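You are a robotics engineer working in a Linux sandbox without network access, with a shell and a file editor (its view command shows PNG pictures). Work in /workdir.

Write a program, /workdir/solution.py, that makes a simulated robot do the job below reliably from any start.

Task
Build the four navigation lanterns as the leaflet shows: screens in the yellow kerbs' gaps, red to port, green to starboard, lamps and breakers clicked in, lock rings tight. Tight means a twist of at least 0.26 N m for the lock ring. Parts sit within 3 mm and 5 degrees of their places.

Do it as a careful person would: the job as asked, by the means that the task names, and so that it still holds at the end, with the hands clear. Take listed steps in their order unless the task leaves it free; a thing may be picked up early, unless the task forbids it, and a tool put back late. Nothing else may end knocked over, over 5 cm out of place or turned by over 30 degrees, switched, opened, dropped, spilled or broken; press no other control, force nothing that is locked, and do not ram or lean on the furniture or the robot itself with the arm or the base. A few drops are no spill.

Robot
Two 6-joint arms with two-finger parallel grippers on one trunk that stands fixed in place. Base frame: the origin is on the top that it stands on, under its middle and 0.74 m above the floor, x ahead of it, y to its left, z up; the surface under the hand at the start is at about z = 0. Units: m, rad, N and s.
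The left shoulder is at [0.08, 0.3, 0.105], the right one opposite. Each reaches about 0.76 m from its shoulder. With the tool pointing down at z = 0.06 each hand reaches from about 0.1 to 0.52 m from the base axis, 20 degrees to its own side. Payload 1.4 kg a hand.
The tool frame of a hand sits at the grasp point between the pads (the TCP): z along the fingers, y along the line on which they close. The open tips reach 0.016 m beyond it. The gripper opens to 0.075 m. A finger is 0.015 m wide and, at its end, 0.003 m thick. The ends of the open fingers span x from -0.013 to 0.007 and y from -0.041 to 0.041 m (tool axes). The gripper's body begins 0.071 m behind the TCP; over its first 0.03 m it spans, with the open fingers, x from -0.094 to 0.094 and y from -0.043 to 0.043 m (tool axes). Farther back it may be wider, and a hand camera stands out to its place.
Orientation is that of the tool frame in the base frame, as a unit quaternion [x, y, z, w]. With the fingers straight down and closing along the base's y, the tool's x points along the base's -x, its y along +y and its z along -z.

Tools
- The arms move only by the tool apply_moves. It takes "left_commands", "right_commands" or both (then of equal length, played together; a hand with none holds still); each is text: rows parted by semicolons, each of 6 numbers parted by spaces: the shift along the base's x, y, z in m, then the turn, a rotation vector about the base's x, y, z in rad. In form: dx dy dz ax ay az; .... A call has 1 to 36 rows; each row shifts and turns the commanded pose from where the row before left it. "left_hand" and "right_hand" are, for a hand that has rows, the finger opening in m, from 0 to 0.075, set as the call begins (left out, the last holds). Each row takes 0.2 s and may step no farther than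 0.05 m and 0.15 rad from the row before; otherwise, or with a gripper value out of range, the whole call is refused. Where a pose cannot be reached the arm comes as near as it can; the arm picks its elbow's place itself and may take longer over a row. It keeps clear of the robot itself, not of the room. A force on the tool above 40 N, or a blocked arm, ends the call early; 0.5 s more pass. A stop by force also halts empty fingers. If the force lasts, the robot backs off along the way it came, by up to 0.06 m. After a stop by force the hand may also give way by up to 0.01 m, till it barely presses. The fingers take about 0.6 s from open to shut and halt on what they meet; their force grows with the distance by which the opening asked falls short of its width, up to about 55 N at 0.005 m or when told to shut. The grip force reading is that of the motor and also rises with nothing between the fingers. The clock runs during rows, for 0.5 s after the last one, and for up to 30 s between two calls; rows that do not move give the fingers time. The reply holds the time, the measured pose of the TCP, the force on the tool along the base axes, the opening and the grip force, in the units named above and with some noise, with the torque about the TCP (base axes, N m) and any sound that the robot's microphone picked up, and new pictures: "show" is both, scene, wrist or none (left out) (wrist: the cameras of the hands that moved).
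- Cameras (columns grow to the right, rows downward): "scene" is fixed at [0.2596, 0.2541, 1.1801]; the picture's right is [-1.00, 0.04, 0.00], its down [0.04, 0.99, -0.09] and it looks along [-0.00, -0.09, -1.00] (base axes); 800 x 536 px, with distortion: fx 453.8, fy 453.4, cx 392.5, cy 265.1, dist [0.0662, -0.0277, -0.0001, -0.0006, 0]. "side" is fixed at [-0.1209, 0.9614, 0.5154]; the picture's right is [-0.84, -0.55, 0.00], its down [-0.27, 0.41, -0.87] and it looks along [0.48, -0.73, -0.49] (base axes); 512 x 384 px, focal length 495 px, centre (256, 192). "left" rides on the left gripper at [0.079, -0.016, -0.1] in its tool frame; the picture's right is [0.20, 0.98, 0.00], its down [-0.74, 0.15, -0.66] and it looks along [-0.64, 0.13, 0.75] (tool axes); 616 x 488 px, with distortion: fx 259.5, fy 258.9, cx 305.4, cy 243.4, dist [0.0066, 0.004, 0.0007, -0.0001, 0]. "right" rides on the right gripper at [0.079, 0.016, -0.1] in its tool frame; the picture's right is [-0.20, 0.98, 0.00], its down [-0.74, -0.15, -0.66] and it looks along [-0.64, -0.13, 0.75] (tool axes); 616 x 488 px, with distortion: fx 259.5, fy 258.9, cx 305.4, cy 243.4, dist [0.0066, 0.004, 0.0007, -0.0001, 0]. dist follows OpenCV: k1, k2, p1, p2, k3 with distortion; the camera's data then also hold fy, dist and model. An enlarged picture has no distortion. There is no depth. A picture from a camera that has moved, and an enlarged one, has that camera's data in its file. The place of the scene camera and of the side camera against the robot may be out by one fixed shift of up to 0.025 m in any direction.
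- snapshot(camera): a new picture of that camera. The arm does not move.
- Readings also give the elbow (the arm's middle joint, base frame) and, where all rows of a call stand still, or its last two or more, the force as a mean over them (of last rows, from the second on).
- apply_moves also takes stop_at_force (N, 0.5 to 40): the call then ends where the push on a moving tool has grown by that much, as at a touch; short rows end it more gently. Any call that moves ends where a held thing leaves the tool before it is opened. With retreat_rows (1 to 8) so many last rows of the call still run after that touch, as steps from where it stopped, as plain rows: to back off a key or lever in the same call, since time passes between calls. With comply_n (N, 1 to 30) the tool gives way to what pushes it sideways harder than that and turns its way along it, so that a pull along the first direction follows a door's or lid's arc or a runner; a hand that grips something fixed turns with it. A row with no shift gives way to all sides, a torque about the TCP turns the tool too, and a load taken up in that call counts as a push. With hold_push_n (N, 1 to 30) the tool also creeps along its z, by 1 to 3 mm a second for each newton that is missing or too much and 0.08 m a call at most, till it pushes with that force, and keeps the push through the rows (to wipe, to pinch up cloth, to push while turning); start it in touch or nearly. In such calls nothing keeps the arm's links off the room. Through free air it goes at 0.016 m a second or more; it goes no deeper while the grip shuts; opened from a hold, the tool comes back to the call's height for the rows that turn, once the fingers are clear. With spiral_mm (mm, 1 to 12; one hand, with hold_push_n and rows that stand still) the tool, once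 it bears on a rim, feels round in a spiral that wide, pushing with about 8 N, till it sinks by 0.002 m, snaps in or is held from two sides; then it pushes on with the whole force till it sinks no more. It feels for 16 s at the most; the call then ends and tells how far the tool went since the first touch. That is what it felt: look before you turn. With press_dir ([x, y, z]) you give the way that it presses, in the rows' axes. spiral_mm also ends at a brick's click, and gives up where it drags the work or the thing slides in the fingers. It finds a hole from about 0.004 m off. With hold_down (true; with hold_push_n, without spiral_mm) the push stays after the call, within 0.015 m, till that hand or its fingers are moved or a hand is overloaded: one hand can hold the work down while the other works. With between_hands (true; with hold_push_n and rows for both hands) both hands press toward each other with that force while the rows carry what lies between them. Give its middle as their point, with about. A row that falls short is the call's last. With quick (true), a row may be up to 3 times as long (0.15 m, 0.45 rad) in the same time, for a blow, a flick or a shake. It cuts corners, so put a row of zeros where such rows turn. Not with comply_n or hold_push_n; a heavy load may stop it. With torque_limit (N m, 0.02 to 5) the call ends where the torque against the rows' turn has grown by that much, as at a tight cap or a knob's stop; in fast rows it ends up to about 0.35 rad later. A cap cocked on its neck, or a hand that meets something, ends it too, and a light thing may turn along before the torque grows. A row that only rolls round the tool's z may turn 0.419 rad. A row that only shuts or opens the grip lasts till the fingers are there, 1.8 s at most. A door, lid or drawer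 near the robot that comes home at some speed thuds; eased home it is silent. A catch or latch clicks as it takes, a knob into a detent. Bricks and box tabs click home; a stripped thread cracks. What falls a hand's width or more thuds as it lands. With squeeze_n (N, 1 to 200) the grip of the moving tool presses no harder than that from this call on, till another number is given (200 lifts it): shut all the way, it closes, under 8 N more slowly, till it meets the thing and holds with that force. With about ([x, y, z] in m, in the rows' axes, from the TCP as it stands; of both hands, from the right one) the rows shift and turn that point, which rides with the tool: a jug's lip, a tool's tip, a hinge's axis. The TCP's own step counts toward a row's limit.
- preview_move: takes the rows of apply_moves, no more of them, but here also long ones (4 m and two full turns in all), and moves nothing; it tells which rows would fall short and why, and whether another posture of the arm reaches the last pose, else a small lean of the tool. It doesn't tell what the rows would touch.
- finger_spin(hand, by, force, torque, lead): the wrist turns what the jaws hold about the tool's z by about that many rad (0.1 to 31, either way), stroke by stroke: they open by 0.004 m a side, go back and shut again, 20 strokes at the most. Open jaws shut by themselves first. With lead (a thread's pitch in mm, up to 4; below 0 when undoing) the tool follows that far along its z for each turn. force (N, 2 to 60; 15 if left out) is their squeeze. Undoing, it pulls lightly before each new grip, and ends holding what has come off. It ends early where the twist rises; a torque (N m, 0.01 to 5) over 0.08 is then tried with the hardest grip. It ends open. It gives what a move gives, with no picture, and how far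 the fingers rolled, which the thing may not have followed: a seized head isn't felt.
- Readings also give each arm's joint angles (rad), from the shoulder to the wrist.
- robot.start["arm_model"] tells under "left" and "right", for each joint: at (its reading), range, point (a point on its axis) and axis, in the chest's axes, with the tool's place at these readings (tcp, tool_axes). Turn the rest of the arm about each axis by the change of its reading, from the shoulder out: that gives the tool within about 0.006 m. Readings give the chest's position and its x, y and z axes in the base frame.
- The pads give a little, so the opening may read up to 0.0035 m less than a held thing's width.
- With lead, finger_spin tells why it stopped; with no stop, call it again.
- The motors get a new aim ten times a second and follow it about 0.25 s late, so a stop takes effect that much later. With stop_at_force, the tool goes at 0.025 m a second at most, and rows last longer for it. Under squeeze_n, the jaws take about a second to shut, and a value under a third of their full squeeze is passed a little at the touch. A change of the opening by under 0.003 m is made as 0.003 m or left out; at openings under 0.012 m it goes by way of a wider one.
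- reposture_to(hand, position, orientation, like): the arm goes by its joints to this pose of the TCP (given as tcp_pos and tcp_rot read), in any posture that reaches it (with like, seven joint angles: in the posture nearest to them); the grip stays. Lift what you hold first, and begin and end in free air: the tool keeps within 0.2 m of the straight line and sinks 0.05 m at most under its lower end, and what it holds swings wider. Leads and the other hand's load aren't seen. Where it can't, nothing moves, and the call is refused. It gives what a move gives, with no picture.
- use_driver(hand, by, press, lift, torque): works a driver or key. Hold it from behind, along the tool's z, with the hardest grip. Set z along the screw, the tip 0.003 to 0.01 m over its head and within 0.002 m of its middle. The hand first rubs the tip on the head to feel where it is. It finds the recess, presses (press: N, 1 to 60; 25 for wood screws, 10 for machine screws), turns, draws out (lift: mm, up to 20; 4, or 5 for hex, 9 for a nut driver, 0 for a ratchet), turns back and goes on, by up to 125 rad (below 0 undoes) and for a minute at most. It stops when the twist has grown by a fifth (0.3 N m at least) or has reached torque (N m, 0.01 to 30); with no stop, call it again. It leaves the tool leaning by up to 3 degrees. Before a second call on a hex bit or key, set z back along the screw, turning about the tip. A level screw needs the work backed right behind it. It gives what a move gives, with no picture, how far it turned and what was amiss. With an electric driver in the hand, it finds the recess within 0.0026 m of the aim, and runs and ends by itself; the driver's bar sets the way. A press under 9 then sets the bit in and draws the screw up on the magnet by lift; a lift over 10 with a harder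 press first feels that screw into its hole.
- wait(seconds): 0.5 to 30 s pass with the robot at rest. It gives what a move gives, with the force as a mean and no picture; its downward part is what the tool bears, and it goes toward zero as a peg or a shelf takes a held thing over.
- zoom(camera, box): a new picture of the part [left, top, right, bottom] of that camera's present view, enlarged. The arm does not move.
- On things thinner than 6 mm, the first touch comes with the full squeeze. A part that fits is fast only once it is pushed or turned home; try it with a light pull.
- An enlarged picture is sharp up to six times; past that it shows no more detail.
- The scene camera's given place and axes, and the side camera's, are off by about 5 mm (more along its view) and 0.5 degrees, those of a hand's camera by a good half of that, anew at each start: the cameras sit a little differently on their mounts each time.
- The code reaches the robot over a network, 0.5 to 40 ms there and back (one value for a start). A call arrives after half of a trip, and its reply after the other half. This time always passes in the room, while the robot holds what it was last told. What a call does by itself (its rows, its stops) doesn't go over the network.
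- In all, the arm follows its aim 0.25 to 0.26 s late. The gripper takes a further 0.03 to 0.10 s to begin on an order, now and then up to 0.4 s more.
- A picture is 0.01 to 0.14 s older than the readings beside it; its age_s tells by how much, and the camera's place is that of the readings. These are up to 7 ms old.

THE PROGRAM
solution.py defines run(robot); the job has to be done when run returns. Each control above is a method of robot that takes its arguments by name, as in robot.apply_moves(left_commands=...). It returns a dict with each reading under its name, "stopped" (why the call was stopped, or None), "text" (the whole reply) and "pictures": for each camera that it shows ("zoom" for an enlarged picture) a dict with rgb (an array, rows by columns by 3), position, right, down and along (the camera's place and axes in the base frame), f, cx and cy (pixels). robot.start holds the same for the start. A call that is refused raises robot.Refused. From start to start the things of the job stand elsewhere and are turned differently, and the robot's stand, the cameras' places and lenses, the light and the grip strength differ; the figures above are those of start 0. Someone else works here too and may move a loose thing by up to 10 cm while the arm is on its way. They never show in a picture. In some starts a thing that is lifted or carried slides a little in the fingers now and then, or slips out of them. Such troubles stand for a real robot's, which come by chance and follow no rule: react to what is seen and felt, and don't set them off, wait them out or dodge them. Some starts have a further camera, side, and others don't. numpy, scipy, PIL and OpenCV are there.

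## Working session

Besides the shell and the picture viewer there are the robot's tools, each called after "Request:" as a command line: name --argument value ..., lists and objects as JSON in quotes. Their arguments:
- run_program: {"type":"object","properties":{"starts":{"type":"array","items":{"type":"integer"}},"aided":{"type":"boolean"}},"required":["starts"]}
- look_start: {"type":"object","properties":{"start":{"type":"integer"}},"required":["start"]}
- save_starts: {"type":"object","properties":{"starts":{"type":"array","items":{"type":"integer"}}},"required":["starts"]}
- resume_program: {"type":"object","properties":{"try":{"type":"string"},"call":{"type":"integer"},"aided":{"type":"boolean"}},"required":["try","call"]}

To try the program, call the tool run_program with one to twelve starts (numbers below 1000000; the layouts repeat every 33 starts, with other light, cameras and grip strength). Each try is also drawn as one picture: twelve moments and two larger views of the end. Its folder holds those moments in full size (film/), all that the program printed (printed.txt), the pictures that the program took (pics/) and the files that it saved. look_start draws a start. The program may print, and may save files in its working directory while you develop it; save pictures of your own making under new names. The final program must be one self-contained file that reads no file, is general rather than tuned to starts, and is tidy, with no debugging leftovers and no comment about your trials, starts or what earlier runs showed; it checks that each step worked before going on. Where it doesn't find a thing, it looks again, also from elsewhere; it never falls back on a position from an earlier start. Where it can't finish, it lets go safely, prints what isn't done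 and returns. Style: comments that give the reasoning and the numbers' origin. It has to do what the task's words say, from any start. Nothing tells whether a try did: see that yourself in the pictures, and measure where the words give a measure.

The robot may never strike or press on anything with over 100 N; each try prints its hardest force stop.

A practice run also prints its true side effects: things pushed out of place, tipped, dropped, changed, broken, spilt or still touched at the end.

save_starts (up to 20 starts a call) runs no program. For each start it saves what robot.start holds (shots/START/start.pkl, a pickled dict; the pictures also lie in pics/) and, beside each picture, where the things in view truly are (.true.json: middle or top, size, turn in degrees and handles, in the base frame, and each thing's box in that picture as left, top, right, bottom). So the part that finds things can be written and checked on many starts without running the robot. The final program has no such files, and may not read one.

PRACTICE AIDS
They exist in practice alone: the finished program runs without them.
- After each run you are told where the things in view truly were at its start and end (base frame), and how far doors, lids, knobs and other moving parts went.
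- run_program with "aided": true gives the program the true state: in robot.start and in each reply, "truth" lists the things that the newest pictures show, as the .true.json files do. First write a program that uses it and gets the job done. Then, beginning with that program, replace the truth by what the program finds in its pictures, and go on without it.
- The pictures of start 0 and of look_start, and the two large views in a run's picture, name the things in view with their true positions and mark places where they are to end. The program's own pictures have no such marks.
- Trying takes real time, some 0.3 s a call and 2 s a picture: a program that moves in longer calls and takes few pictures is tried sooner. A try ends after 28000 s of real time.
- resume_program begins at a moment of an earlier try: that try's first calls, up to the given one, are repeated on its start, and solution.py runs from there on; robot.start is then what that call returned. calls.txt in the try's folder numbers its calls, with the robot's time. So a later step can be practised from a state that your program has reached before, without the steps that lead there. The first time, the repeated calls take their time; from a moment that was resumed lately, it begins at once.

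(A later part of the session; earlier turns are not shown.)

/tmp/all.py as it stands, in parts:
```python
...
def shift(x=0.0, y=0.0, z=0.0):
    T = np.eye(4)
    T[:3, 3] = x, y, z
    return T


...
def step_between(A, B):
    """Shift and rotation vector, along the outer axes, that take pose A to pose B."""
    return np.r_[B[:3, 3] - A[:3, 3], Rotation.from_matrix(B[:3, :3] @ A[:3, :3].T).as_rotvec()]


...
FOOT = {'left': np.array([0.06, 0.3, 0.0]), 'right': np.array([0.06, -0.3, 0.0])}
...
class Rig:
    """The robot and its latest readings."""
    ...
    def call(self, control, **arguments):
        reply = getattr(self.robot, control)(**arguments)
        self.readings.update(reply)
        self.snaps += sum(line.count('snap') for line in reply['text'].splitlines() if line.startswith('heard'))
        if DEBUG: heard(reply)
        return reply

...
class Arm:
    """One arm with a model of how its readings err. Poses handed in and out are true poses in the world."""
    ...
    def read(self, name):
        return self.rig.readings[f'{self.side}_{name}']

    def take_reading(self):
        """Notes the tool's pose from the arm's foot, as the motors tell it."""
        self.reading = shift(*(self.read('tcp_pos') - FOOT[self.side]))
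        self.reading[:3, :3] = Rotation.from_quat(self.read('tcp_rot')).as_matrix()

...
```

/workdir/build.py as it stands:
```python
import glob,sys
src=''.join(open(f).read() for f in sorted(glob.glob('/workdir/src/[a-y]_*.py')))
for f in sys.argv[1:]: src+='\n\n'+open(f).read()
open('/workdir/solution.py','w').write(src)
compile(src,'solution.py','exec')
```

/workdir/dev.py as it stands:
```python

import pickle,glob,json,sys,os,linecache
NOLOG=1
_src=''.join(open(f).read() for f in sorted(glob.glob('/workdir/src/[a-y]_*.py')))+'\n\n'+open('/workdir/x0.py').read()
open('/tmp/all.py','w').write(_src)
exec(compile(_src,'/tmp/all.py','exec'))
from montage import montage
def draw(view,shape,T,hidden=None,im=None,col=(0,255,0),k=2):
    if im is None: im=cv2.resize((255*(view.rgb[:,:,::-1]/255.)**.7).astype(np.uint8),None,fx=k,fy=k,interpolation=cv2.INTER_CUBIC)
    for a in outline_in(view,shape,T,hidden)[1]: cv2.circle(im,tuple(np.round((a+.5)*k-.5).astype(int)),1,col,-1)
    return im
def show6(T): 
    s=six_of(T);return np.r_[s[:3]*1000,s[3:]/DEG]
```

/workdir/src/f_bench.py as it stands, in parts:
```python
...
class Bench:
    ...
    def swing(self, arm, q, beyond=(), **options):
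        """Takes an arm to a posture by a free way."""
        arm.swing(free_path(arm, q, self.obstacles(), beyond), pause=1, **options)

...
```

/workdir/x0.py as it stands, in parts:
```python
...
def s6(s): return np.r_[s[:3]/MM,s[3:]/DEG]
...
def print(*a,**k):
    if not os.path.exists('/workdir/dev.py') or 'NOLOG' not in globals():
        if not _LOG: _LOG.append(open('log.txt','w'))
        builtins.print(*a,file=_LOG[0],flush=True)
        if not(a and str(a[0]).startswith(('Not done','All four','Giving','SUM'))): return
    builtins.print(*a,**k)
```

```bash
cd /workdir && ls runs/016_start24 | grep -v fit | head; sed -n '1,24p' runs/016_start24/log.txt | cut -c1-150; sed -n '598,612p' runs/016_start24/calls.txt | cut -c1-400; for s in 24 25 26 45; do echo "## $s"; grep -h "at grip" runs/016_start$s/log.txt | head -22 | cut -c12-35 | paste -sd' '; done
```

```text
calls.txt
film
film.png
log.txt
pics
printed.txt
solution.py
bar [ 325.0 -155.1   19.3   -0.0    0.0    0.1] 0.9
bar [ 324.9 -155.1    0.3   -0.0    0.0    0.1] 0.92
   calib #1 c14 0.91 625 [-1.2  2.7 -1.2 -2.9  3.4  1.1] True
   calib #2 c16 0.93 553 [ 8.0 -0.9 -0.3 -0.6  2.2  0.5] True
   calib #3 c18 0.94 527 [ 2.4  3.3  3.8  1.0  0.5 -0.7] True
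   calib #4 c20 0.82 743 [ 0.1 -1.7 -0.4  0.0 -0.1  0.0] True
   calib #5 c22 0.89 679 [-3.0  0.6 -0.1 -0.4 -0.3 -0.1] True
   calib #6 c24 0.91 772 [ 0.9 -1.1  0.0  0.0 -0.1  0.2] True
   calib #7 c26 0.92 779 [ 0.8  0.3  0.5  0.1  0.1 -0.0] True
   calib #8 c28 0.84 626 [-0.4 -0.2  0.4  0.0 -0.2  0.2] True
   calib #9 c32 0.93 586 [ 8.8  7.0  1.1  2.2 -1.9 -0.9] False
   calib #10 c35 0.94 805 [-3.8 19.1  6.8  3.7  0.7 -0.1] True
   calib #11 c37 0.87 624 [ -0.5 -10.8  -1.1  -0.5   0.0  -0.5] True
   calib #12 c40 0.92 787 [3.6 2.0 0.8 0.9 0.9 0.5] True
   calib #13 c43 0.97 246 [ 1.7  0.2 -0.3  0.2  0.3 -0.1] True
   calib #14 c45 0.86 608 [-0.7  0.6 -0.1 -0.2 -0.2  0.2] True
   calib #15 c47 0.93 793 [-2.0  0.2 -1.3 -0.1 -0.1  0.1] True
   calib #16 c49 0.94 165 [ 1.1 -2.1  1.1 -0.2 -0.1  0.2] True
   calib #17 c51 0.93 780 [-1.1  0.2 -1.5  0.1  0.2  0.1] True
   calib #18 c53 0.84 709 [-1.1 -0.1  0.6 -0.3  0.3 -0.0] True
   survey #19 c64 scene 20 20 []
== port lamp t=138
   white lamp 0.88 [190.6 -46.6   8.6] [('R', 0, 0, 18, 0.0, 6.7, 159, -6), ('L', 45, 45, 18, 0.0, 9.8, 204, 59), ('R', 0, 0, 18, 0.0, 7.0, 324, -20)]
   locate #20 c69 0.69 133 [-1.0 -0.5 -0.8  0.2  0.3 -3.4] 
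598 990.5 s apply_moves
599 993.5 s apply_moves
600 995.0 s apply_moves
601 995.0 s zoom
602 997.3 s apply_moves
603 997.3 s snapshot
604 999.5 s apply_moves
605 1001.6 s apply_moves
606 1003.7 s apply_moves
607 1005.8 s apply_moves
608 1008.8 s apply_moves
609 1010.3 s apply_moves
610 1010.3 s zoom
611 1012.6 s apply_moves
612 1012.6 s snapshot
## 24
[-0.4 -0.1  0.0  0.1 -0. [-0.5  1.0 -0.8 -0.0 -0. [ 0.1 -0.4 -2.1 -0.2  0. [-0.1  1.2 -0.4  0.2 -0. [-0.3 -0.3  0.1 -0.6  0. [-0.3 -0.7 -0.0 -0.1  0. [ 0.3 -0.5 -0.0 -0.2  0. [ 0.1  0.6  0.6  0.2 -0. [-0.6 -0.1 -0.4  0.0  0. [-0.6 -0.8  1.5  0.4 -0. [0.5 0.7 0.7 0.0 0.0 0.0 [ 1.0 -0.6  2.0 -0.3 -0. [ 0.1 -0.1  0.5  0.1  0. [-1.1  0.3 -0.4 -0.2  0. [-1.0 -0.1  0.1  0.1  0. [-0.4  0.3  1.9  0.1 -0. [-0.2  3.3  4.1  0.6  0. [-1.6  6.7 24.3 -0.4 -0. [-1.7  6.0 22.8 -0.1 -0. [ 2.5 -0.0  5.6 -0.6 -0. [-2.3  7.8 23.9  0.2 -0. [-2.7  6.0 23.7 -0.2 -0.
## 25
[-0.0  0.2  0.6  0.0 -0. [-0.4 -0.4  2.2 -0.1 -0. [-0.5 -0.5 -0.3 -0.0 -0. [ 0.3  0.4  0.5 -0.0 -0. [-0.4  0.9  2.5  0.2  0. [ 0.6 -0.2  3.3  0.0 -0. [ 1.2 -0.6 -1.2 -0.2  0. [-0.0  0.1  2.6  0.4  0. [-1.4 -1.7 -0.9  0.1  0. [ 0.3  0.6  0.0  0.2 -0. [-0.1 -1.1 -0.6  0.2 -0. [-0.5 -1.1  0.2 -0.1  0. [-1.3 -0.1  0.9 -0.0 -0. [-0.6  0.2  0.9 -0.1 -0. [-0.7 -0.9  0.3 -0.1  0. [-1.0 -1.4 -0.9  0.0  0. [-0.5  0.4 -0.1  0.1  0. [ 0.2 -0.7 -0.7  0.2 -0. [-0.3  0.3  0.1  0.1 -0. [-1.4 -0.2  0.3 -0.0  0. [-1.2 -0.1 -0.5 -0.0  0. [ 0.9  0.8  0.1  0.2 -0.
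## 26
[ 1.1  1.2 -1.1  0.4 -0. [ 1.9 -0.4  0.8 -0.3  0. [ 0.5  0.7 -1.0  0.2 -0. [ 0.0 -0.2 -2.1 -0.1  0. [-1.4 -0.2 -0.8 -0.0 -0. [-0.6 -0.9 -1.5 -0.3 -0. [-0.3  0.1 -1.8  0.0 -0. [ 0.6 -0.4  0.2  0.1 -0. [ 0.4  0.1 -1.6 -0.2  0. [-0.4  0.1  0.2  0.0 -0. [-0.2  0.3  0.3  0.1  0. [ 0.7  0.1  1.2  0.2 -0. [-0.3 -0.1  0.1  0.1  0. [ 0.9 -0.7 -1.4  0.1  0. [ 0.7 -1.3  2.7  0.2 -0. [ 0.1  0.8  0.5  0.0 -0. [ 3.3 -3.9  4.0 -0.5 -0. [ 0.8 -0.2 -0.8  0.1 -0. [ 3.9 -3.5  3.0 -0.4 -0. [ 1.9 -2.9  2.4 -0.4 -0. [ 0.3 -1.8 -0.2  0.0 -0. [-0.5 -0.9  1.3 -0.0  0.
## 45
[-0.6 -0.5  0.9  0.0  0. [ 0.7  0.3  0.3  0.1 -0. [-0.2  0.4  0.5 -0.1  0. [ 0.4 -0.1  0.8  0.0  0. [-0.0  0.8  0.4 -0.1 -0. [ 0.4 -0.6  0.2  0.0 -0. [-0.4 -0.3 -0.4  0.0 -0. [-0.1  0.8 -1.2  0.0  0. [-0.3  1.1  0.9 -0.1  0. [ 1.1  0.1  0.5  0.1 -0. [-0.1  0.4  0.8 -0.2 -0. [ 1.7  0.2  0.1  0.1 -0. [-0.1  0.1 -0.7 -0.3 -0. [ 0.9  0.9  1.3  0.0 -0. [-1.3 -1.1 -0.7 -0.2  0. [-1.4  0.8  0.6 -0.1  0. [ 0.5  0.0  0.9 -0.1 -0. [-0.8  0.7 -0.1  0.0  0. [-0.9  0.6  0.9 -0.3 -0. [ 1.2  1.5  5.0  0.4 -0. [-0.4  1.5 -0.2 -0.2 -0. [ 4.6  1.3  7.8  0.5 -0.
```

```bash
cd /workdir && sed -n '140,254p' runs/016_start24/log.txt | cut -c1-120 | grep -v "sight\|over"
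```

```text
   down -3.0 [-0.2 -0.1 -0.8  0.0 -0.0 -0.1] [3.0, -2.1, 2.2]
   seated #61 c350 0.72 214 [-0.7  0.1 -0.3  0.2 -0.4 -5.8] [0.72, 0.48]
== masthead narrow screen t=678
   blue narrow screen 0.87 [87.1 95.3 18.0] [('L', 25, 25, 31, 0.0, 11.0, 324, -110)]
   locate #62 c353 0.96 115 [ 1.0 -0.1 -1.3  0.2 -0.1 -3.9] 
   at grip [ 0.1 -0.1  0.5  0.1  0.2 -0.1]
   gripped 30.2 of 31.3 10.9
   hold #63 c360 0.99 86 [-0.2 -0.7 -0.3  0.3  0.4  0.6] [0.99, 0.99, 0.99, 0.4, 0.3, 0.51]
   down -3.0 [ 0.1  0.2  0.0 -0.2 -0.1 -0.1] [1.1, -3.3, 1.2]
   seated #66 c372 0.97 115 [ 0.0 -0.2 -0.4 -0.0 -0.3  0.8] [0.97, 0.43]
== stern medium screen t=712
   grey medium screen 0.92 [ 406.0 -175.0   18.0] [('R', 0, 0, 34, 0.0, 6.8, 325, -200)]
   locate #67 c376 0.95 219 [ 0.1  0.5 -1.1 -0.4 -0.1 -1.7] 
   at grip [-1.1  0.3 -0.4 -0.2  0.2  0.2]
   gripped 32.5 of 33.5 12.8
   hold #68 c383 0.94 180 [ 0.2 -0.1 -0.5 -0.2  0.1  0.2] [0.94, 0.94, 0.59, 0.52, 0.36, 0.26]
   down -3.0 [-0.7  0.3  4.1  0.1 -0.3  0.0] [2.5, -0.2, 7.4]
   hold #70 c392 0.89 180 [-0.1  0.0  0.0 -0.0  0.1 -0.1] [0.89, 0.89, 0.53, 0.53, 0.4, 0.38]
   down -3.0 [-0.2 -0.4  4.0  0.4 -0.2  0.1] [2.2, 1.2, 5.0]
   hold #72 c400 0.89 180 [-0.0  0.0 -0.1  0.1 -0.2 -0.0] [0.89, 0.89, 0.55, 0.52, 0.36, 0.3]
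   down -3.0 [ 0.6 -0.1  4.1  0.2 -0.1 -0.2] [0.9, -0.2, 4.3]
   hold #74 c409 0.89 180 [-0.0  0.0 -0.0 -0.0 -0.2 -0.0] [0.89, 0.89, 0.52, 0.52, 0.35, 0.29]
   down -3.0 [ 0.3 -0.8  4.1  0.3 -0.0 -0.3] [2.8, -0.2, 6.2]
   hold #76 c416 0.87 180 [ 0.0 -0.0 -0.1 -0.1 -0.0  0.1] [0.87, 0.87, 0.33, 0.52, 0.32, 0.37]
   down -3.0 [-0.7 -0.2  4.0  0.1 -0.1 -0.2] [2.0, 0.2, 4.2]
   hold #78 c425 0.94 180 [ 0.0  0.0 -0.0 -0.0  0.0 -0.0] [0.94, 0.94, 0.58, 0.51, 0.37, 0.43]
   down -3.0 [-0.3 -0.3  3.9  0.0 -0.5 -0.3] [1.8, 0.4, 5.8]
   hold #80 c431 0.9 180 [-0.1 -0.0  0.0  0.1 -0.0 -0.0] [0.9, 0.9, 0.48, 0.49, 0.36, 0.4]
   down -3.0 [-0.2 -0.3  4.3 -0.0 -0.5 -0.4] [0.8, -0.3, 4.4]
   hold #82 c437 0.89 180 [ 0.0  0.0 -0.1 -0.1 -0.2 -0.1] [0.89, 0.89, 0.48, 0.5, 0.43, 0.24]
   down -3.0 [-0.4 -0.2  4.2  0.0 -0.3 -0.2] [1.6, 0.0, 5.6]
   hold #84 c446 0.92 180 [ 0.0 -0.0 -0.0 -0.0  0.1 -0.0] [0.92, 0.92, 0.92, 0.51, 0.37, 0.34]
   down -3.0 [ 0.7  0.0  4.1  0.1 -0.6 -0.3] [2.3, -0.2, 5.0]
   hold #86 c455 0.92 180 [-0.0 -0.0  0.0 -0.0  0.1 -0.0] [0.92, 0.92, 0.92, 0.5, 0.35, 0.35]
   down -3.0 [-0.4 -0.6  4.0 -0.1 -0.3 -0.1] [2.0, 0.2, 3.8]
   hold #88 c462 0.87 180 [-0.0  0.0 -0.0  0.1 -0.0 -0.1] [0.87, 0.87, 0.55, 0.5, 0.36, 0.42]
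   down -3.0 [-1.1 -0.5  3.8 -0.1 -0.5 -0.2] [0.7, 0.2, 5.3]
   hold #90 c471 0.93 180 [ 0.0  0.0 -0.1 -0.0  0.1 -0.0] [0.93, 0.93, 0.47, 0.49, 0.37, 0.33]
   down -3.0 [-1.3 -0.5  4.3  0.1 -0.4 -0.1] [1.8, -0.9, 5.8]
stern medium screen: the part does not go in
   hold #92 c479 0.91 180 [-0.1  0.0  0.0  0.0  0.1 -0.1] [0.91, 0.91, 0.52, 0.43, 0.42, 0.33]
   set down [-0.5  0.2 -0.7  0.1  0.1 -0.1]
== starboard wide screen t=902
   black wide screen 0.89 [290.9 283.5  18.0] [('L', 0, 0, 34, 0.0, 7.4, 178, -17), ('R', 0, 0, 33, 0.0, 7.5, 325, -290)
   locate #93 c489 0.92 199 [ 0.4  1.6 -2.3  0.1  0.0 -4.5] 
   at grip [-1.0 -0.1  0.1  0.1  0.3 -0.1]
   gripped 32.8 of 34.0 13.1
   hold #94 c496 0.89 164 [ 0.1 -0.8 -0.5 -0.1 -0.1  0.1] [0.89, 0.89, 0.58, 0.27, 0.34, 0.22]
   set down [-0.0  0.1 -2.1 -0.3 -0.1  0.1]
   black wide screen 1.00 [174.7 -15.4  18.0] [('R', 0, 0, 33, 0.0, 7.5, 325, -290)]
   locate #95 c506 0.95 193 [ 0.1  0.5 -2.8 -0.0  0.0 -0.1] 
   at grip [-0.4  0.3  1.9  0.1 -0.2 -0.0]
   gripped 32.2 of 33.5 11.9
   hold #96 c513 0.85 155 [-1.4 -0.0 -0.4 -0.1 -0.1  0.1] [0.85, 0.85, 0.5, 0.28, 0.39, 0.22]
   down -3.0 [-1.3  0.1  3.8 -0.1 -0.2 -0.0] [2.9, 0.4, 5.8]
   hold #98 c522 0.86 155 [ 0.0  0.0 -0.1 -0.1 -0.4  0.1] [0.86, 0.86, 0.87, 0.29, 0.34, 0.27]
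   down -3.0 [-1.0  0.1  4.1  0.3 -0.4 -0.2] [2.5, 0.6, 5.4]
   hold #100 c531 0.89 155 [-0.1 -0.0  0.0  0.1 -1.3  0.1] [0.89, 0.89, 0.9, 0.25, 0.38, 0.27]
   down -3.0 [-0.9 -0.8  3.8 -0.3 -0.3 -0.3] [1.8, 0.3, 4.6]
   hold #102 c540 0.85 156 [-0.0  0.0 -0.0 -0.1 -0.4  0.0] [0.85, 0.85, 0.85, 0.33, 0.14, 0.27]
   down -3.0 [-0.7  0.4  0.2 -0.0 -0.6 -0.3] [0.3, -0.1, 0.4]
   seated #105 c552 0.95 177 [-0.4 -1.0 -1.7  0.1 -0.4  4.5] [0.95, 0.42]
== stern medium screen t=1028
   grey medium screen 1.00 [159.5  44.5  18.0] [('R', 0, 0, 34, 0.0, 7.4, 325, -200)]
   locate #106 c555 0.95 221 [-0.4  0.4 -3.2 -0.2 -0.3  0.1] 
   at grip [-0.2  3.3  4.1  0.6  0.0 -0.2]
   gripped 33.0 of 34.0 13.3
   hold #107 c562 0.85 203 [ 1.0 -0.0 -0.5 -0.0  0.3 -0.2] [0.85, 0.85, 0.51, 0.83, 0.33, 0.33]
   down -3.0 [-0.9  0.2  3.8  0.2 -0.6 -0.1] [2.0, 0.8, 5.2]
   hold #109 c569 0.86 204 [ 0.0 -0.0 -0.1 -0.0 -0.2  0.1] [0.86, 0.86, 0.86, 0.45, 0.31, 0.28]
   down -3.0 [-0.7 -0.6  4.2 -0.1 -0.4 -0.2] [1.8, 0.7, 5.7]
   hold #111 c578 0.88 203 [ 0.0  0.0 -0.0 -0.0 -0.0 -0.0] [0.88, 0.88, 0.89, 0.88, 0.32, 0.29]
```

```bash
cd /workdir && grep -rhi "command" runs/00*/printed.txt | cut -c1-260 | sed 's/[-0-9.]\+/#/g' | sort | uniq -c | sort -rn | head -20; grep -h "!!" runs/016_*/log.txt | grep -v snap | cut -c1-260
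```

```text
      1 the left arm stopped: stopped in row # (left hand): the force on the tool changed by as much as was asked; the commanded pose now lies on the row's line, as far along as the tool got clock: #
      1 <run_path>#Stopped: the right arm stopped: stopped in row # (right hand): the force on the tool passed its limit at # N (the readings are from after the stop); the commanded pose is now the measured one
   !! c1338 right hand out of reach, approached as far as the arm can: row 5 (row 5: joint 4 at its end (1 is at the shoulder); short by 0.007 m and 0.0 rad)
   !! c258 left hand out of reach, approached as far as the arm can: row 1 (row 1: the arm would meet the robot's body; short by 0.001 m and 0.122 rad)
   !! c1007 stopped in row 1 (right hand): the arm was blocked (hand on something outside); the commanded pose is now the measured one
   !! c256 right hand out of reach, approached as far as the arm can: row 1 (row 1: the arm would meet the robot's body; short by 0.003 m and 0.0 rad)
   !! c1163 left hand out of reach, approached as far as the arm can: row 2 (row 2: the arm would meet the robot's body; short by 0.002 m and 0.122 rad)
```

```bash
cd /workdir && python - <<'EOF'
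import pickle
s=pickle.load(open('shots/0/start.pkl','rb'))
m=s['arm_model']['right']
print(m if not isinstance(m,dict) else {k:(v if k!='joints' else [(j['range']) for j in v]) for k,v in m.items()})
EOF
cat > x5.py <<'EOF'
def run(robot):
    P=builtins.print
    rig=Rig(robot);arm=Arm(rig,'right')
    q0=np.array([0,0.25,1.45,1.15,0,0.])
    def home(tag):
        arm.swing([q0+0.06,q0],pause=2)
        P(tag,s6(step_between(arm.aim,arm.reading)))
    home('first');home('again')
    for d in (0,0.01,0.02,0.03,0.04,0.05):
        q=q0.copy();q[3]=1.535+d
        try: t=arm.swing([q],pause=1)
        except Stopped as e: P('  stopped',e)
        P('   j4',d,arm.read('joint angles'))
        home(f'j4+{d}')
    a=shift(*FOOT['right'])@arm.aim
    r=rig.call('reposture_to',hand='right',position=a[:3,3].tolist(),orientation=Rotation.from_matrix(a[:3,:3]).as_quat().tolist(),like=list(arm.read('joint angles')))
    P(r['text'])
    arm.take_reading();P('after reposture',s6(step_between(arm.aim,arm.reading)))
    home('synced')
    P(robot.preview_move(right_commands='0 0 0 0 0 0')['text'])
    P(robot.preview_move(right_commands='0 0 0.5 0 0 0;0 0 -0.5 0 0 0')['text'])
    # a fast reversal and a long call
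    for k in range(3):
        arm.swing([q0+[.9,0,0,0,.5,1.5],q0+[-.5,-.5,.5,0,-.5,-1.5],q0]);home('long')
EOF
python build.py x0.py x5.py
```

```text
{'at': [0.00681, 0.46496, 0.0, 1.28055, 1.43257, 1.56661, 0.00611], 'range': [[-2.58309, 3.01942], [-1.53589, 2.05949], [0.0, 0.0], [0.03491, 3.05433], [-1.53589, 1.53589], [0.03491, 3.10669], [-2.05949, 2.05949]], 'point': [[0.06, -0.3, -0.0409], [0.08, -0.2998, 0.0], [0.08, -0.2998, 0.0], [0.1984, -0.299, 0.236], [0.4501, -0.2973, 0.2525], [0.4868, -0.2971, 0.1771], [0.4461, -0.2972, 0.1433]], 'axis': [[0.0, 0.0, 1.0], [-0.0068, 1.0, 0.0], [0.0, 0.0, 0.0], [-0.0068, 1.0, 0.0], [-0.0068, 1.0, 0.0], [-0.9993, -0.0068, 0.0366], [-0.0366, 0.004, -0.9993]], 'slides': [False, False, False, False, False, False, False], 'tcp': [0.3973, -0.2967, 0.014], 'tool_axes': [[-0.9993, -0.0007, 0.0366], [-0.0005, 1.0, 0.004], [-0.0366, 0.004, -0.9993]]}
```

Request:
run_program --starts '[24]'

```text
start 24: the program ran to its end; ended at 99 s after 30 calls; force stops 0; side effects: none; picture: runs/017_start24/film.png
truly, at the start (base frame, m): wide light screen middle [0.419, 0.002, 0.018], turned 35.0 degrees; red lantern lens middle [0.303, -0.629, 0.025], turned -42.0 degrees; narrow light screen middle [0.098, 0.1, 0.018], turned 117.0 degrees; clear lantern lens middle [0.551, -0.552, 0.025], turned 77.0 degrees; medium light screen middle [0.416, -0.172, 0.018], turned 103.0 degrees; clear lantern lens middle [0.355, -0.405, 0.025], turned 119.0 degrees; wide light screen middle [0.301, 0.289, 0.018], turned -169.0 degrees; green lantern lens middle [0.432, -0.315, 0.025], turned 102.0 degrees; lantern lamp middle [0.165, 0.104, 0.009], turned 103.0 degrees; lock ring middle [0.432, 0.083, 0.007], turned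 -32.0 degrees; three amp blade breaker middle [0.156, -0.459, 0.022], turned -119.0 degrees; lantern lamp middle [0.493, 0.262, 0.009], turned 168.0 degrees; lock ring middle [0.449, 0.423, 0.007], turned -36.0 degrees; ten amp blade breaker middle [0.2, -0.38, 0.022], turned -119.0 degrees; lantern lamp middle [0.169, -0.184, 0.009], turned -153.0 degrees; lock ring middle [0.377, 0.251, 0.007], turned -130.0 degrees
truly, at the end (base frame, m): wide light screen middle [0.419, 0.002, 0.018], turned 35.0 degrees; red lantern lens middle [0.303, -0.629, 0.025], turned -42.0 degrees; narrow light screen middle [0.098, 0.1, 0.018], turned 117.0 degrees; clear lantern lens middle [0.551, -0.552, 0.025], turned 77.0 degrees; medium light screen middle [0.416, -0.172, 0.018], turned 103.0 degrees; clear lantern lens middle [0.355, -0.405, 0.025], turned 119.0 degrees; wide light screen middle [0.301, 0.289, 0.018], turned -169.0 degrees; green lantern lens middle [0.432, -0.315, 0.025], turned 102.0 degrees; lantern lamp middle [0.165, 0.104, 0.009], turned 103.0 degrees; lock ring middle [0.432, 0.083, 0.007], turned -32.0 degrees; three amp blade breaker middle [0.156, -0.459, 0.022], turned -119.0 degrees; lantern lamp middle [0.493, 0.262, 0.009], turned 168.0 degrees; lock ring middle [0.449, 0.423, 0.007], turned -36.0 degrees; ten amp blade breaker middle [0.2, -0.38, 0.022], turned -119.0 degrees; lantern lamp middle [0.169, -0.184, 0.009], turned -153.0 degrees; lock ring middle [0.377, 0.251, 0.007], turned -130.0 degrees
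first [-2.0  0.8 -3.5  0.2  0.5  0.5]
again [-1.4 -0.1 -2.5  0.0  0.4  0.5]
   j4 0 [0.0, 0.244, 0.0, 1.461, 1.503, 1.567, -0.002]
j4+0 [-2.8  3.0 -1.7  0.0  0.3  0.5]
  stopped the right arm stopped: out of reach
   j4 0.01 [0.002, 0.244, 0.0, 1.454, 1.503, 1.567, 0.0]
j4+0.01 [-8.2  2.3 -1.6 -0.3  2.6  0.5]
  stopped the right arm stopped: out of reach
   j4 0.02 [0.003, 0.257, 0.0, 1.452, 1.501, 1.573, 0.002]
j4+0.02 [-9.9  1.2 -1.0  0.1  2.5  0.4]
  stopped the right arm stopped: out of reach
   j4 0.03 [-0.002, 0.237, 0.0, 1.464, 1.503, 1.571, -0.003]
j4+0.03 [-7.6  0.7 -3.1  0.2  2.5  0.0]
  stopped the right arm stopped: out of reach
   j4 0.04 [-0.003, 0.25, 0.0, 1.457, 1.503, 1.571, 0.0]
j4+0.04 [-8.5  1.7 -1.7  0.0  2.5  0.5]
  stopped the right arm stopped: out of reach
   j4 0.05 [0.005, 0.248, 0.0, 1.459, 1.503, 1.573, 0.002]
j4+0.05 [-9.3 -0.6  0.4  0.3  2.3  0.3]
clock: 22.7
left_tcp_pos: [0.3977, 0.297, 0.104]
left_tcp_rot: [-0.001, 1.0, -0.001, -0.009]
left_ft_force: [0.0, 0.2, 0.2]
left_moment: [0.02, -0.02, 0.04]
left_gripper_width: 0.075
left_finger_force: 0.1
left_joint angles: [0.007, 0.447, 0.0, 1.363, 1.351, 1.569, 0.009]
left_elbow: [0.1942, 0.2988, 0.3431]
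right_tcp_pos: [0.4228, -0.2993, 0.1462]
right_tcp_rot: [-0.002, 0.99, 0.0, 0.144]
right_ft_force: [6.7, 0.1, 1.7]
right_moment: [-0.02, 0.07, -0.06]
right_gripper_width: 0.075
right_finger_force: 0.1
right_joint angles: [0.002, 0.253, 0.0, 1.445, 1.155, 1.571, -0.002]
right_elbow: [0.146, -0.3, 0.3612]
chest position: [-0.0001, 0.0001, 0.1049]
chest axes: [[1.0, 0.0, 0.0], [0.0, 1.0, 0.0], [0.0, 0.0, 1.0]]
after reposture [-0.1  0.7  0.2 -0.0  0.2  0.2]
synced [ 1.2  1.8 -4.4  0.2  0.5  0.5]
every row is in reach
right hand would fall short: row 1, 2 (row 1: joint 4 at its end (1 is at the shoulder); short by 0.417 m and 0.0 rad; another posture of the arm reaches the last pose)
long [-0.9  2.1 -2.1  0.3  0.4  0.3]
long [-1.7  2.7 -5.3  0.1  0.8  0.8]
long [-1.8  2.9 -5.3  0.0  0.7  0.5]
```

```bash
cd /workdir && cat runs/017_start24/calls.txt | sed -n '14,19p'; for s in 26 27 28 30 31 32 38 45 49; do grep -B2 "is not where it was" runs/016_start$s/log.txt | grep -v "^--\|not where" | paste - - | awk '!s[$4 $5 $6]++' | head -3 | sed "s/^/$s /; s/\[('/ /; s/), .*)\]//" | cut -c1-190; done
```

```text
14 21.9 s apply_moves
15 22.7 s reposture_to
16 24.4 s apply_moves
17 24.4 s preview_move
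18 24.4 s preview_move
19 32.2 s apply_moves
26    white lamp 0.80 [469.9  32.6   8.6]  L', 45, 45, 18, 0.0, 9.6, 407, 100	   locate #20 c78 0.07 136 [  8.7 -20.5   0.1  -0.0  -0.0  20.6] 
26    white lamp 0.67 [420.3  32.2   8.6]  L', 0, 0, 18, 0.0, 7.5, 167, 46	   locate #32 c168 0.41 133 [-0.2 -1.3 -3.9 -0.0  0.0  1.1] 
27    clear lens 0.95 [ 503.9 -446.7   25.0]  R', 14, 14, 42, 0.0, 8.4, 330, -139)]	   locate #86 c427 0.03 320 [-5.2 -8.3 -0.1  0.0 -0.0  0.0] 
27    purple breaker 1.00 [165.0  44.8  17.2]  R', 2, 0, 8, 0.0, 7.6, 275, -229)]	   locate #163 c984 0.27 94 [-3.0 -5.8 -0.4 -0.1 -0.2 -1.5] 
28    white lamp 0.71 [582.5  90.2   8.6]  L', 45, 45, 18, 0.0, 10.4, 330, 72	   locate #19 c65 0.41 135 [-2.9 -1.8 -1.6  0.0  0.1  0.9] 
30    white lamp 0.77 [ 176.9 -175.0    8.6]  R', 0, 0, 18, 0.0, 6.7, 175, -109	   locate #27 c119 0.0 129 [13.6 -1.6  0.1  0.0 -0.0 -0.6] 
31    white lamp 0.65 [369.5 291.1  21.0]  L', 6, 6, 18, 0.0, 7.7, 334, -11)]	   locate #21 c73 0.25 142 [-4.2  4.8 -0.7  0.0  0.0 -0.0] 
32    white lamp 0.77 [444.8 271.8   8.6]  L', 0, 0, 18, 0.0, 7.6, 171, 116	   locate #32 c154 0.03 130 [ 5.0 -5.5  0.0  0.0  0.0 14.4] 
32    white lamp 0.71 [568.0 539.3   8.6]  L', 45, 0, 42, 0.5, 10.9, 102, 593	   locate #43 c234 0.41 127 [-0.8  0.9 -1.2  0.1  0.3  0.6] 
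32    white lamp 0.71 [569.1 539.0   8.6]  L', 45, 0, 42, 0.5, 10.9, 102, 593	   locate #45 c248 0.34 130 [-1.7  1.1 -1.4  0.1  0.3 -0.2] 
38    white lamp 1.00 [328.8  25.9   8.6]  L', 45, 45, 18, 0.0, 9.3, 328, 25	   locate #39 c196 0.24 132 [  6.0 -24.6   1.1  -0.1   0.0  -0.2] 
45    white lamp 0.78 [205.1 216.5   8.6]  L', 15, 15, 18, 0.0, 7.8, 189, 76	   locate #38 c188 0.39 129 [-0.6 -0.2  0.4  0.0 -0.0 -2.8] 
49    white lamp 1.00 [ 172.8 -116.9    8.6]  L', 45, 45, 18, 0.0, 10.1, 322, 48	   locate #42 c252 0.1 130 [  2.7 -19.2   1.2   0.0   0.0  13.6] 
49    white lamp 0.83 [147.8 -48.4   8.6]  L', 0, 0, 18, 0.0, 8.6, 347, 90	   locate #44 c270 0.4 139 [ 0.7  0.7 -0.6  0.0  0.0 11.0] 
49    white lamp 0.83 [147.3 -47.6   8.6]  L', 15, 15, 18, 0.0, 8.7, 347, 90	   locate #48 c306 0.35 140 [ 1.1  0.9 -1.5  0.0  0.0 12.2] 
```

```bash
cd /workdir && cat montage.py && R=runs/016_start && python montage.py tmp/m.png 4 0.62 ${R}26/fit020_locate.jpg ${R}26/fit032_locate.jpg ${R}28/fit019_locate.jpg ${R}30/fit027_locate.jpg ${R}31/fit021_locate.jpg ${R}32/fit043_locate.jpg ${R}38/fit039_locate.jpg ${R}45/fit038_locate.jpg ${R}49/fit042_locate.jpg ${R}49/fit044_locate.jpg ${R}27/fit163_locate.jpg ${R}32/fit032_locate.jpg
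```

```text
import sys, numpy as np, cv2
def montage(files, out, cols, scale=1.0, label=True):
    ims=[cv2.imread(f) if isinstance(f,str) else f for f in files]
    h=max(i.shape[0] for i in ims); w=max(i.shape[1] for i in ims)
    rows=(len(ims)+cols-1)//cols
    M=np.zeros((rows*h,cols*w,3),np.uint8)
    for k,i in enumerate(ims):
        i=i.copy()
        if label and isinstance(files[k],str): cv2.putText(i,files[k][-28:],(5,16),0,0.55,(0,255,255),1)
        M[k//cols*h:k//cols*h+i.shape[0],k%cols*w:k%cols*w+i.shape[1]]=i
    if scale!=1: M=cv2.resize(M,None,fx=scale,fy=scale,interpolation=cv2.INTER_AREA if scale<1 else cv2.INTER_CUBIC)
    cv2.imwrite(out,M)
if __name__=='__main__':
    montage(sys.argv[4:],sys.argv[1],int(sys.argv[2]),float(sys.argv[3]))
```

View /workdir/tmp/m.png

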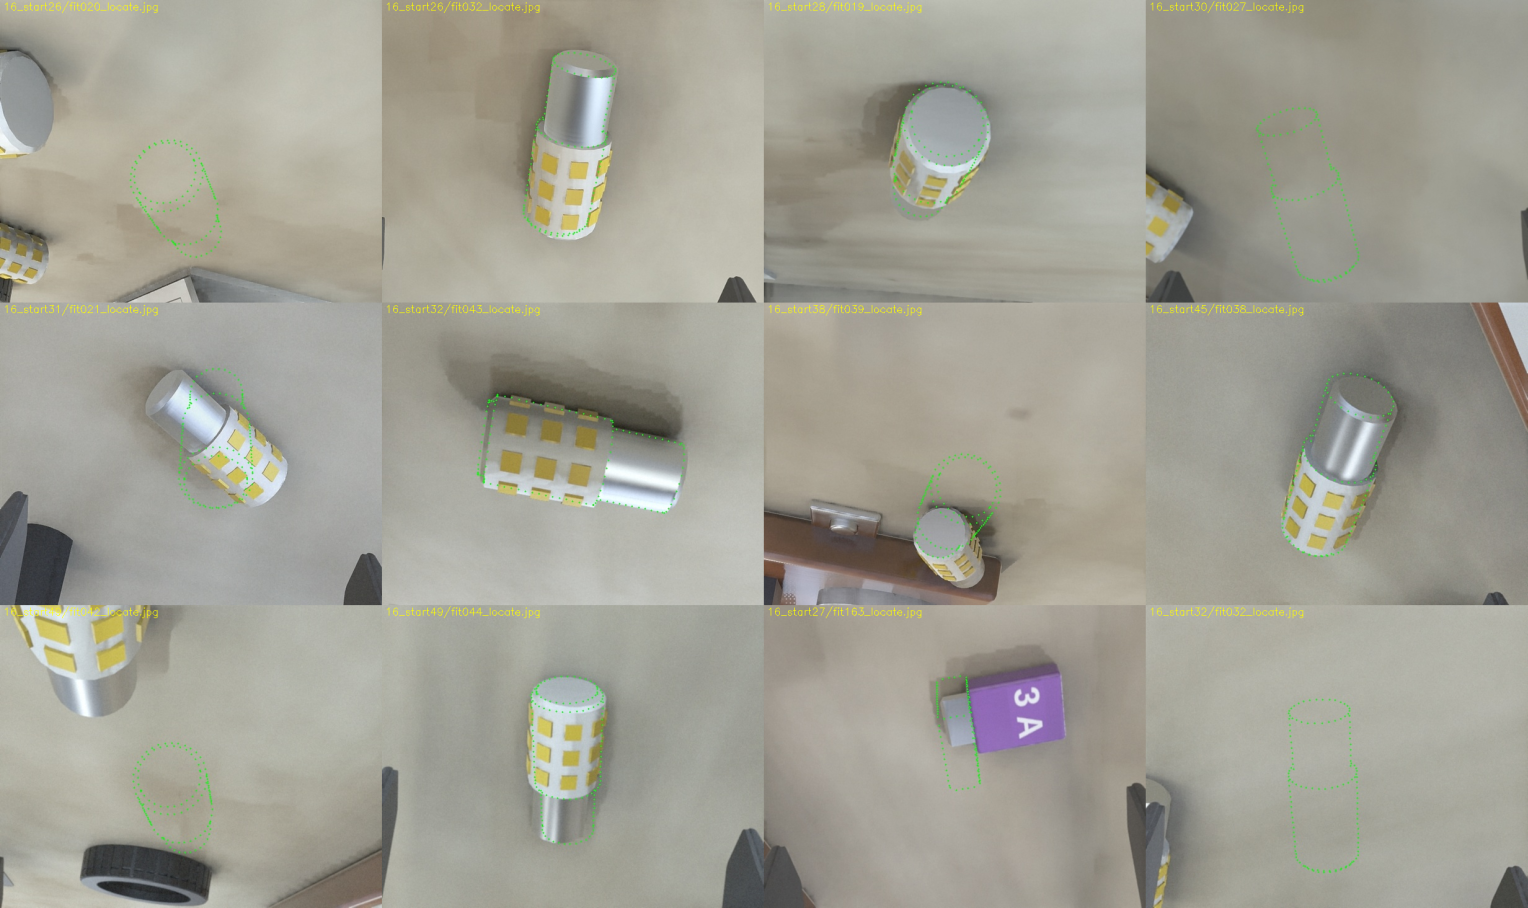

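```bash
cd /workdir && f(){ echo "## $1"; sed -n "$2" runs/016_start$1/log.txt | grep -v "sight\|over \|press" | cut -c1-175; }; f 27 '468,486p;530,542p'; f 28 '21,38p;136,143p'; f 45 '520,584p' | grep -v "hold\|down"; f 49 '78,92p;146,160p'
```

```text
## 27
   orange breaker 0.87 [ 279.5 -515.3   22.0] [('R', 0, 0, 8, 0.0, 8.6, 274, -139)]
   locate #158 c955 0.63 93 [-1.8 -1.4 -0.0  0.1 -0.1  4.3] 
   at grip [ 0.1 -0.4 -0.2  0.5  0.4 -0.0]
   gripped 7.3 of 8.0 37.7
   hold #159 c963 0.88 51 [-0.1  0.2  0.4 -0.5  3.6  0.2] [0.88, 0.81, 0.68, 0.92, 0.56, 0.57]
   down -3.0 [-0.6 -0.0  3.5 -0.0  0.2  0.1] [1.3, 1.6, 5.5]
   seated #162 c973 0.91 93 [-0.2 -0.2 -0.1 -0.8 -0.1  2.1] [0.91, 0.91]
   !! c979 heard: snap
== starboard breaker t=1581
   purple breaker 1.00 [165.0  44.8  17.2] [('R', 2, 0, 8, 0.0, 7.6, 275, -229)]
   locate #163 c984 0.27 94 [-3.0 -5.8 -0.4 -0.1 -0.2 -1.5] 
starboard breaker: the purple breaker is not where it was
   survey #164 c998 scene 20 20 ['white lamp 0.64', 'purple breaker 0.59']
== port breaker t=1601
   down -3.0 [-0.2 -0.7  5.9  0.3 -0.2 -0.1] [-1.5, -3.0, 3.8]
   hold #186 c1085 0.83 48 [-0.1 -0.0  0.1 -0.1  0.1 -0.3] [0.83, 0.75, 0.72, 0.74, 0.58, 0.58]
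   down -3.0 [-0.3 -0.9  0.7  0.3 -0.1 -0.1] [0.2, -0.2, 1.2]
   seated #189 c1097 0.83 94 [-0.1 -0.5 -0.1 -1.0 -0.4 -0.3] [0.83, 0.83]
   !! c1102 heard: snap
== starboard breaker t=1764
starboard breaker: no arm can bring the part there
== starboard breaker t=1765
## 28
== port lamp t=126
   white lamp 0.71 [582.5  90.2   8.6] [('L', 45, 45, 18, 0.0, 10.4, 330, 72), ('R', 0, 0, 18, 0.0, 7.5, 343, -127)]
   locate #19 c65 0.41 135 [-2.9 -1.8 -1.6  0.0  0.1  0.9] 
port lamp: the white lamp is not where it was
   survey #20 c78 scene 20 20 []
== masthead lamp t=170
   white lamp 0.71 [582.5  90.2   8.6] [('L', 45, 45, 18, 0.0, 10.4, 330, 72), ('R', 0, 0, 18, 0.0, 7.8, 342, -217)]
   locate #21 c82 0.56 134 [-7.1  1.3  2.1  0.3  0.5  0.3] 
   at grip [-0.9  0.6 -1.6 -0.1  0.1  0.0]
   gripped 16.5 of 18.0 28.1
   hold #22 c89 0.63 94 [ 2.3 -0.2 -3.0 -0.3  0.4 -2.6] [0.63, 0.65, 0.34, 0.52, 0.2, 0.64]
   set down [ 1.0 -1.6  6.1 -1.1 -1.2 -0.4]
   white lamp 1.00 [330.2  72.8  21.0] [('R', 0, 0, 18, 0.0, 7.8, 342, -217)]
   locate #23 c100 0.77 137 [ 6.3 -1.7  3.7  0.5  0.2 -0.2] 
   at grip [ 0.9  1.3  5.3  0.5 -0.4 -0.1]
masthead lamp: the fingers came down on something at the white lamp
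   survey #24 c116 scene 19 19 []
   survey #25 c128 scene 19 20 ['white lamp 0.46']
   seated #70 c399 0.62 123 [-1.6 -1.0  4.1  1.4 -2.1 -0.0] [0.62, 0.64]
   !! c405 heard: snap
== masthead lamp t=855
masthead lamp: no arm can bring the part there
   survey #71 c419 scene 19 20 ['white lamp 0.48']
## 45
   !! c1163 left hand out of reach, approached as far as the arm can: row 2 (row 2: the arm would meet the robot's body; short by 0.002 m and 0.122 rad)
port breaker: the left arm stopped: out of reach
== masthead breaker t=1983
   red breaker 0.91 [ 324.3 -120.4   22.0] [('L', 8, 8, 8, 0.0, 9.4, 282, 200)]
   locate #181 c1175 0.7 93 [-3.4  0.8 -0.4 -0.0 -0.1  1.4] 
   at grip [ 1.3 -1.4  2.7 -0.3 -0.2  0.0]
   gripped 7.3 of 8.0 38.7
   seated #185 c1192 0.94 93 [-0.0  0.3 -0.2  0.3 -0.3 -1.1] [0.94, 0.92]
   !! c1198 heard: snap
== stern breaker t=2023
   orange breaker 0.90 [ 251.7 -234.1   22.0] [('R', 8, 8, 20, 0.0, 8.9, 283, 110)]
   locate #186 c1204 0.81 93 [-2.4  0.3 -0.6  0.0  0.1 -2.4] 
   at grip [ 1.5 -0.7 -0.5 -0.0  0.0  0.0]
   gripped 19.2 of 20.0 37.3
   seated #190 c1224 0.68 93 [ 1.0 -0.5  0.8  1.2 -0.6  0.6] [0.68, 0.52]
   !! c1230 heard: snap
== starboard breaker t=2079
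   purple breaker 0.90 [ 275.9 -196.3   22.0] [('R', 0, 0, 8, 0.0, 8.0, 283, 20)]
   locate #191 c1235 0.93 94 [-1.7 -0.4  0.6 -0.3 -0.2 -1.9] 
   at grip [-0.5 -0.0 -0.4  0.1  0.0  0.0]
   gripped 7.0 of 8.0 38.4
   seated #195 c1254 0.97 93 [-0.2 -1.0  0.9 -0.7 -0.1  0.8] [0.97, 0.81]
   !! c1260 heard: snap
== port breaker t=2124
   purple breaker 1.00 [174.6  40.0  12.1] [('L', 16, 35, 20, 0.0, 11.5, 281, 290)]
   locate #196 c1266 0.67 93 [-1.0 -0.3 -4.5 -0.0 -0.2 -0.2] 
   at grip [-0.8 -0.2  1.3  0.0  0.0 -0.1]
   gripped 0.0 of 20.0 17.1
port breaker: the fingers missed the purple breaker
   survey #197 c1286 scene 20 20 ['purple breaker 0.62']
== port breaker t=2155
port breaker: no arm can bring the part there
== port breaker t=2155
## 49
   !! c230 heard: snap
== stern lamp t=485
   white lamp 0.81 [ 447.3 -132.1    8.6] [('R', 0, 0, 18, 0.0, 7.5, 172, -137), ('L', 45, 45, 18, 0.0, 10.0, 322, 48), ('R', 6, 6, 18, 0.0, 7.9, 338, -301)]
   locate #40 c235 0.65 133 [-0.9  0.9  0.8  0.2  0.3  0.0] 
   at grip [-0.4  0.3 -0.4  0.2  0.3  0.0]
   gripped 16.8 of 18.0 27.3
   hold #41 c242 0.75 96 [-0.2  0.1 -1.4 -0.0  1.5  0.7] [0.45, 0.75, 0.34, 0.41, 0.29, 0.43]
   set down [ 0.3  0.9  0.9  0.3 -0.1  0.0]
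   white lamp 1.00 [ 172.8 -116.9    8.6] [('L', 45, 45, 18, 0.0, 10.1, 322, 48), ('R', 6, 6, 18, 0.0, 7.9, 338, -301)]
   locate #42 c252 0.1 130 [  2.7 -19.2   1.2   0.0   0.0  13.6] 
stern lamp: the white lamp is not where it was
   survey #43 c266 scene 20 20 []
== starboard lamp t=544
   survey #65 c464 scene 20 20 []
== port wide screen t=1027
   black wide screen 0.90 [378.3  22.1  18.0] [('R', 0, 0, 33, 0.0, 7.3, 337, -121)]
   locate #66 c468 0.91 209 [-1.0  1.8 -0.8  0.2 -0.6  1.9] 
   at grip [-1.2 -0.3 -0.7  0.1 -0.0  0.0]
   gripped 7.0 of 33.5 41.0
port wide screen: the fingers missed the black wide screen
   survey #67 c487 scene 20 20 []
== masthead narrow screen t=1068
   blue narrow screen 0.89 [524.7 128.7  18.0] [('L', 14, 14, 31, 0.0, 8.1, 202, -43), ('R', 0, 0, 31, 0.0, 7.1, 338, -211)]
   locate #68 c491 0.96 159 [ 1.7 -0.6  0.3 -0.1  0.0 -4.9] 
   at grip [ 0.2 -1.2  3.0 -0.2 -0.5 -0.1]
   gripped 30.1 of 31.3 14.0
   hold #69 c498 0.88 133 [ 0.2  0.5 -0.6 -0.1  0.0 -0.9] [0.88, 0.87, 0.67, 0.53, 0.21, 0.35]
   set down [ 0.5 -0.3 -0.5 -0.2  0.0 -0.1]
```

```bash
cd /workdir && R=runs/016_start && grep -n "locate\|hold\|missed" ${R}49/log.txt | sed -n '36,48p' | cut -c1-100; sed -n '196,206p' ${R}49/log.txt | cut -c1-150; python montage.py tmp/m.png 4 0.62 ${R}28/fit021_locate.jpg ${R}28/fit022_hold.jpg ${R}28/fit023_locate.jpg ${R}49/fit066_locate.jpg ${R}24/fit215_hold.jpg ${R}24/fit217_hold.jpg ${R}24/fit220_seated.jpg ${R}45/fit196_locate.jpg
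```

```text
185:   hold #80 c584 0.88 205 [ 0.6  0.4 -0.7  0.0  0.0 -0.5] [0.88, 0.88, 0.27, 0.4, 0.44, 0.26]
189:   hold #82 c593 0.89 205 [ 0.0  0.0  0.0  0.1  0.0 -0.1] [0.89, 0.89, 0.23, 0.23, 0.37, 0.22]
193:   hold #84 c602 0.87 205 [-0.0  0.0  0.0  0.0  0.1 -0.0] [0.87, 0.87, 0.24, 0.24, 0.29, 0.23]
197:   hold #86 c610 0.88 205 [-0.0 -0.0 -0.0  0.1 -0.1  0.0] [0.88, 0.88, 0.3, 0.27, 0.5, 0.2]
207:   locate #91 c639 0.9 293 [-0.7  0.4  0.9  0.1 -0.0 -0.0] 
210:   hold #92 c646 0.88 264 [-1.1  0.0  0.6  0.0 -0.1 -0.0] [0.88, 0.89, 0.45, 0.31, 0.33, 0.32]
213:   locate #93 c655 0.94 320 [-0.2  1.5  0.4  0.0 -0.3 -0.0] 
216:   hold #94 c662 0.94 290 [ 0.2 -0.0 -0.5  0.1  0.1 -0.1] [0.94, 0.94, 0.42, 0.61, 0.39, 0.31]
225:   locate #98 c678 0.93 320 [ 0.2  0.4  0.8 -0.0 -0.4  0.0] 
228:   hold #99 c685 0.92 291 [-0.7  0.1 -0.9  0.1 -0.2 -0.0] [0.92, 0.93, 0.47, 0.34, 0.38, 0.31]
237:   locate #103 c701 0.58 287 [-1.9  0.5  0.6  0.1  0.0 -0.1] 
240:   hold #104 c708 0.74 282 [-0.3  0.1 -0.1 -0.5  1.3 -0.6] [0.74, 0.74, 0.48, 0.37, 0.24, 0.3]
292:   locate #111 c801 0.7 294 [-0.8  0.0 -0.2  0.8  0.1  0.5] 
   down -3.0 [ 0.8 -1.8  3.6 -0.3 -0.6 -0.1] [0.9, -3.3, 2.0]
   hold #86 c610 0.88 205 [-0.0 -0.0 -0.0  0.1 -0.1  0.0] [0.88, 0.88, 0.3, 0.27, 0.5, 0.2]
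   sight #87 c612 0.85 589 [-0.4  0.1  0.0 -0.1  0.0 -0.0] 
   over [-0.8 -1.4  5.2 -0.4 -0.3  0.0]
   down -3.0 [-0.2 -1.7  2.7 -0.3 -0.2 -0.2] [0.0, -1.0, 0.9]
   sight #88 c621 0.85 610 [ 0.0 -0.5 -0.2  0.1  0.0 -0.0] 
   seated #89 c622 0.74 220 [-1.0  0.2 -1.9  0.1 -0.5  1.5] [0.74, 0.74]
== port lens t=1312
gone: ('black wide screen', array([ 0.4, -0.8,  0.0]))
   survey #90 c637 scene 20 20 []
   red lens 0.90 [ 605.7 -611.2   25.0] [('R', 45, 45, 42, 0.0, 10.1, 458, -251), ('R', 6, 6, 42, 0.0, 7.2, 337, -121)]
```

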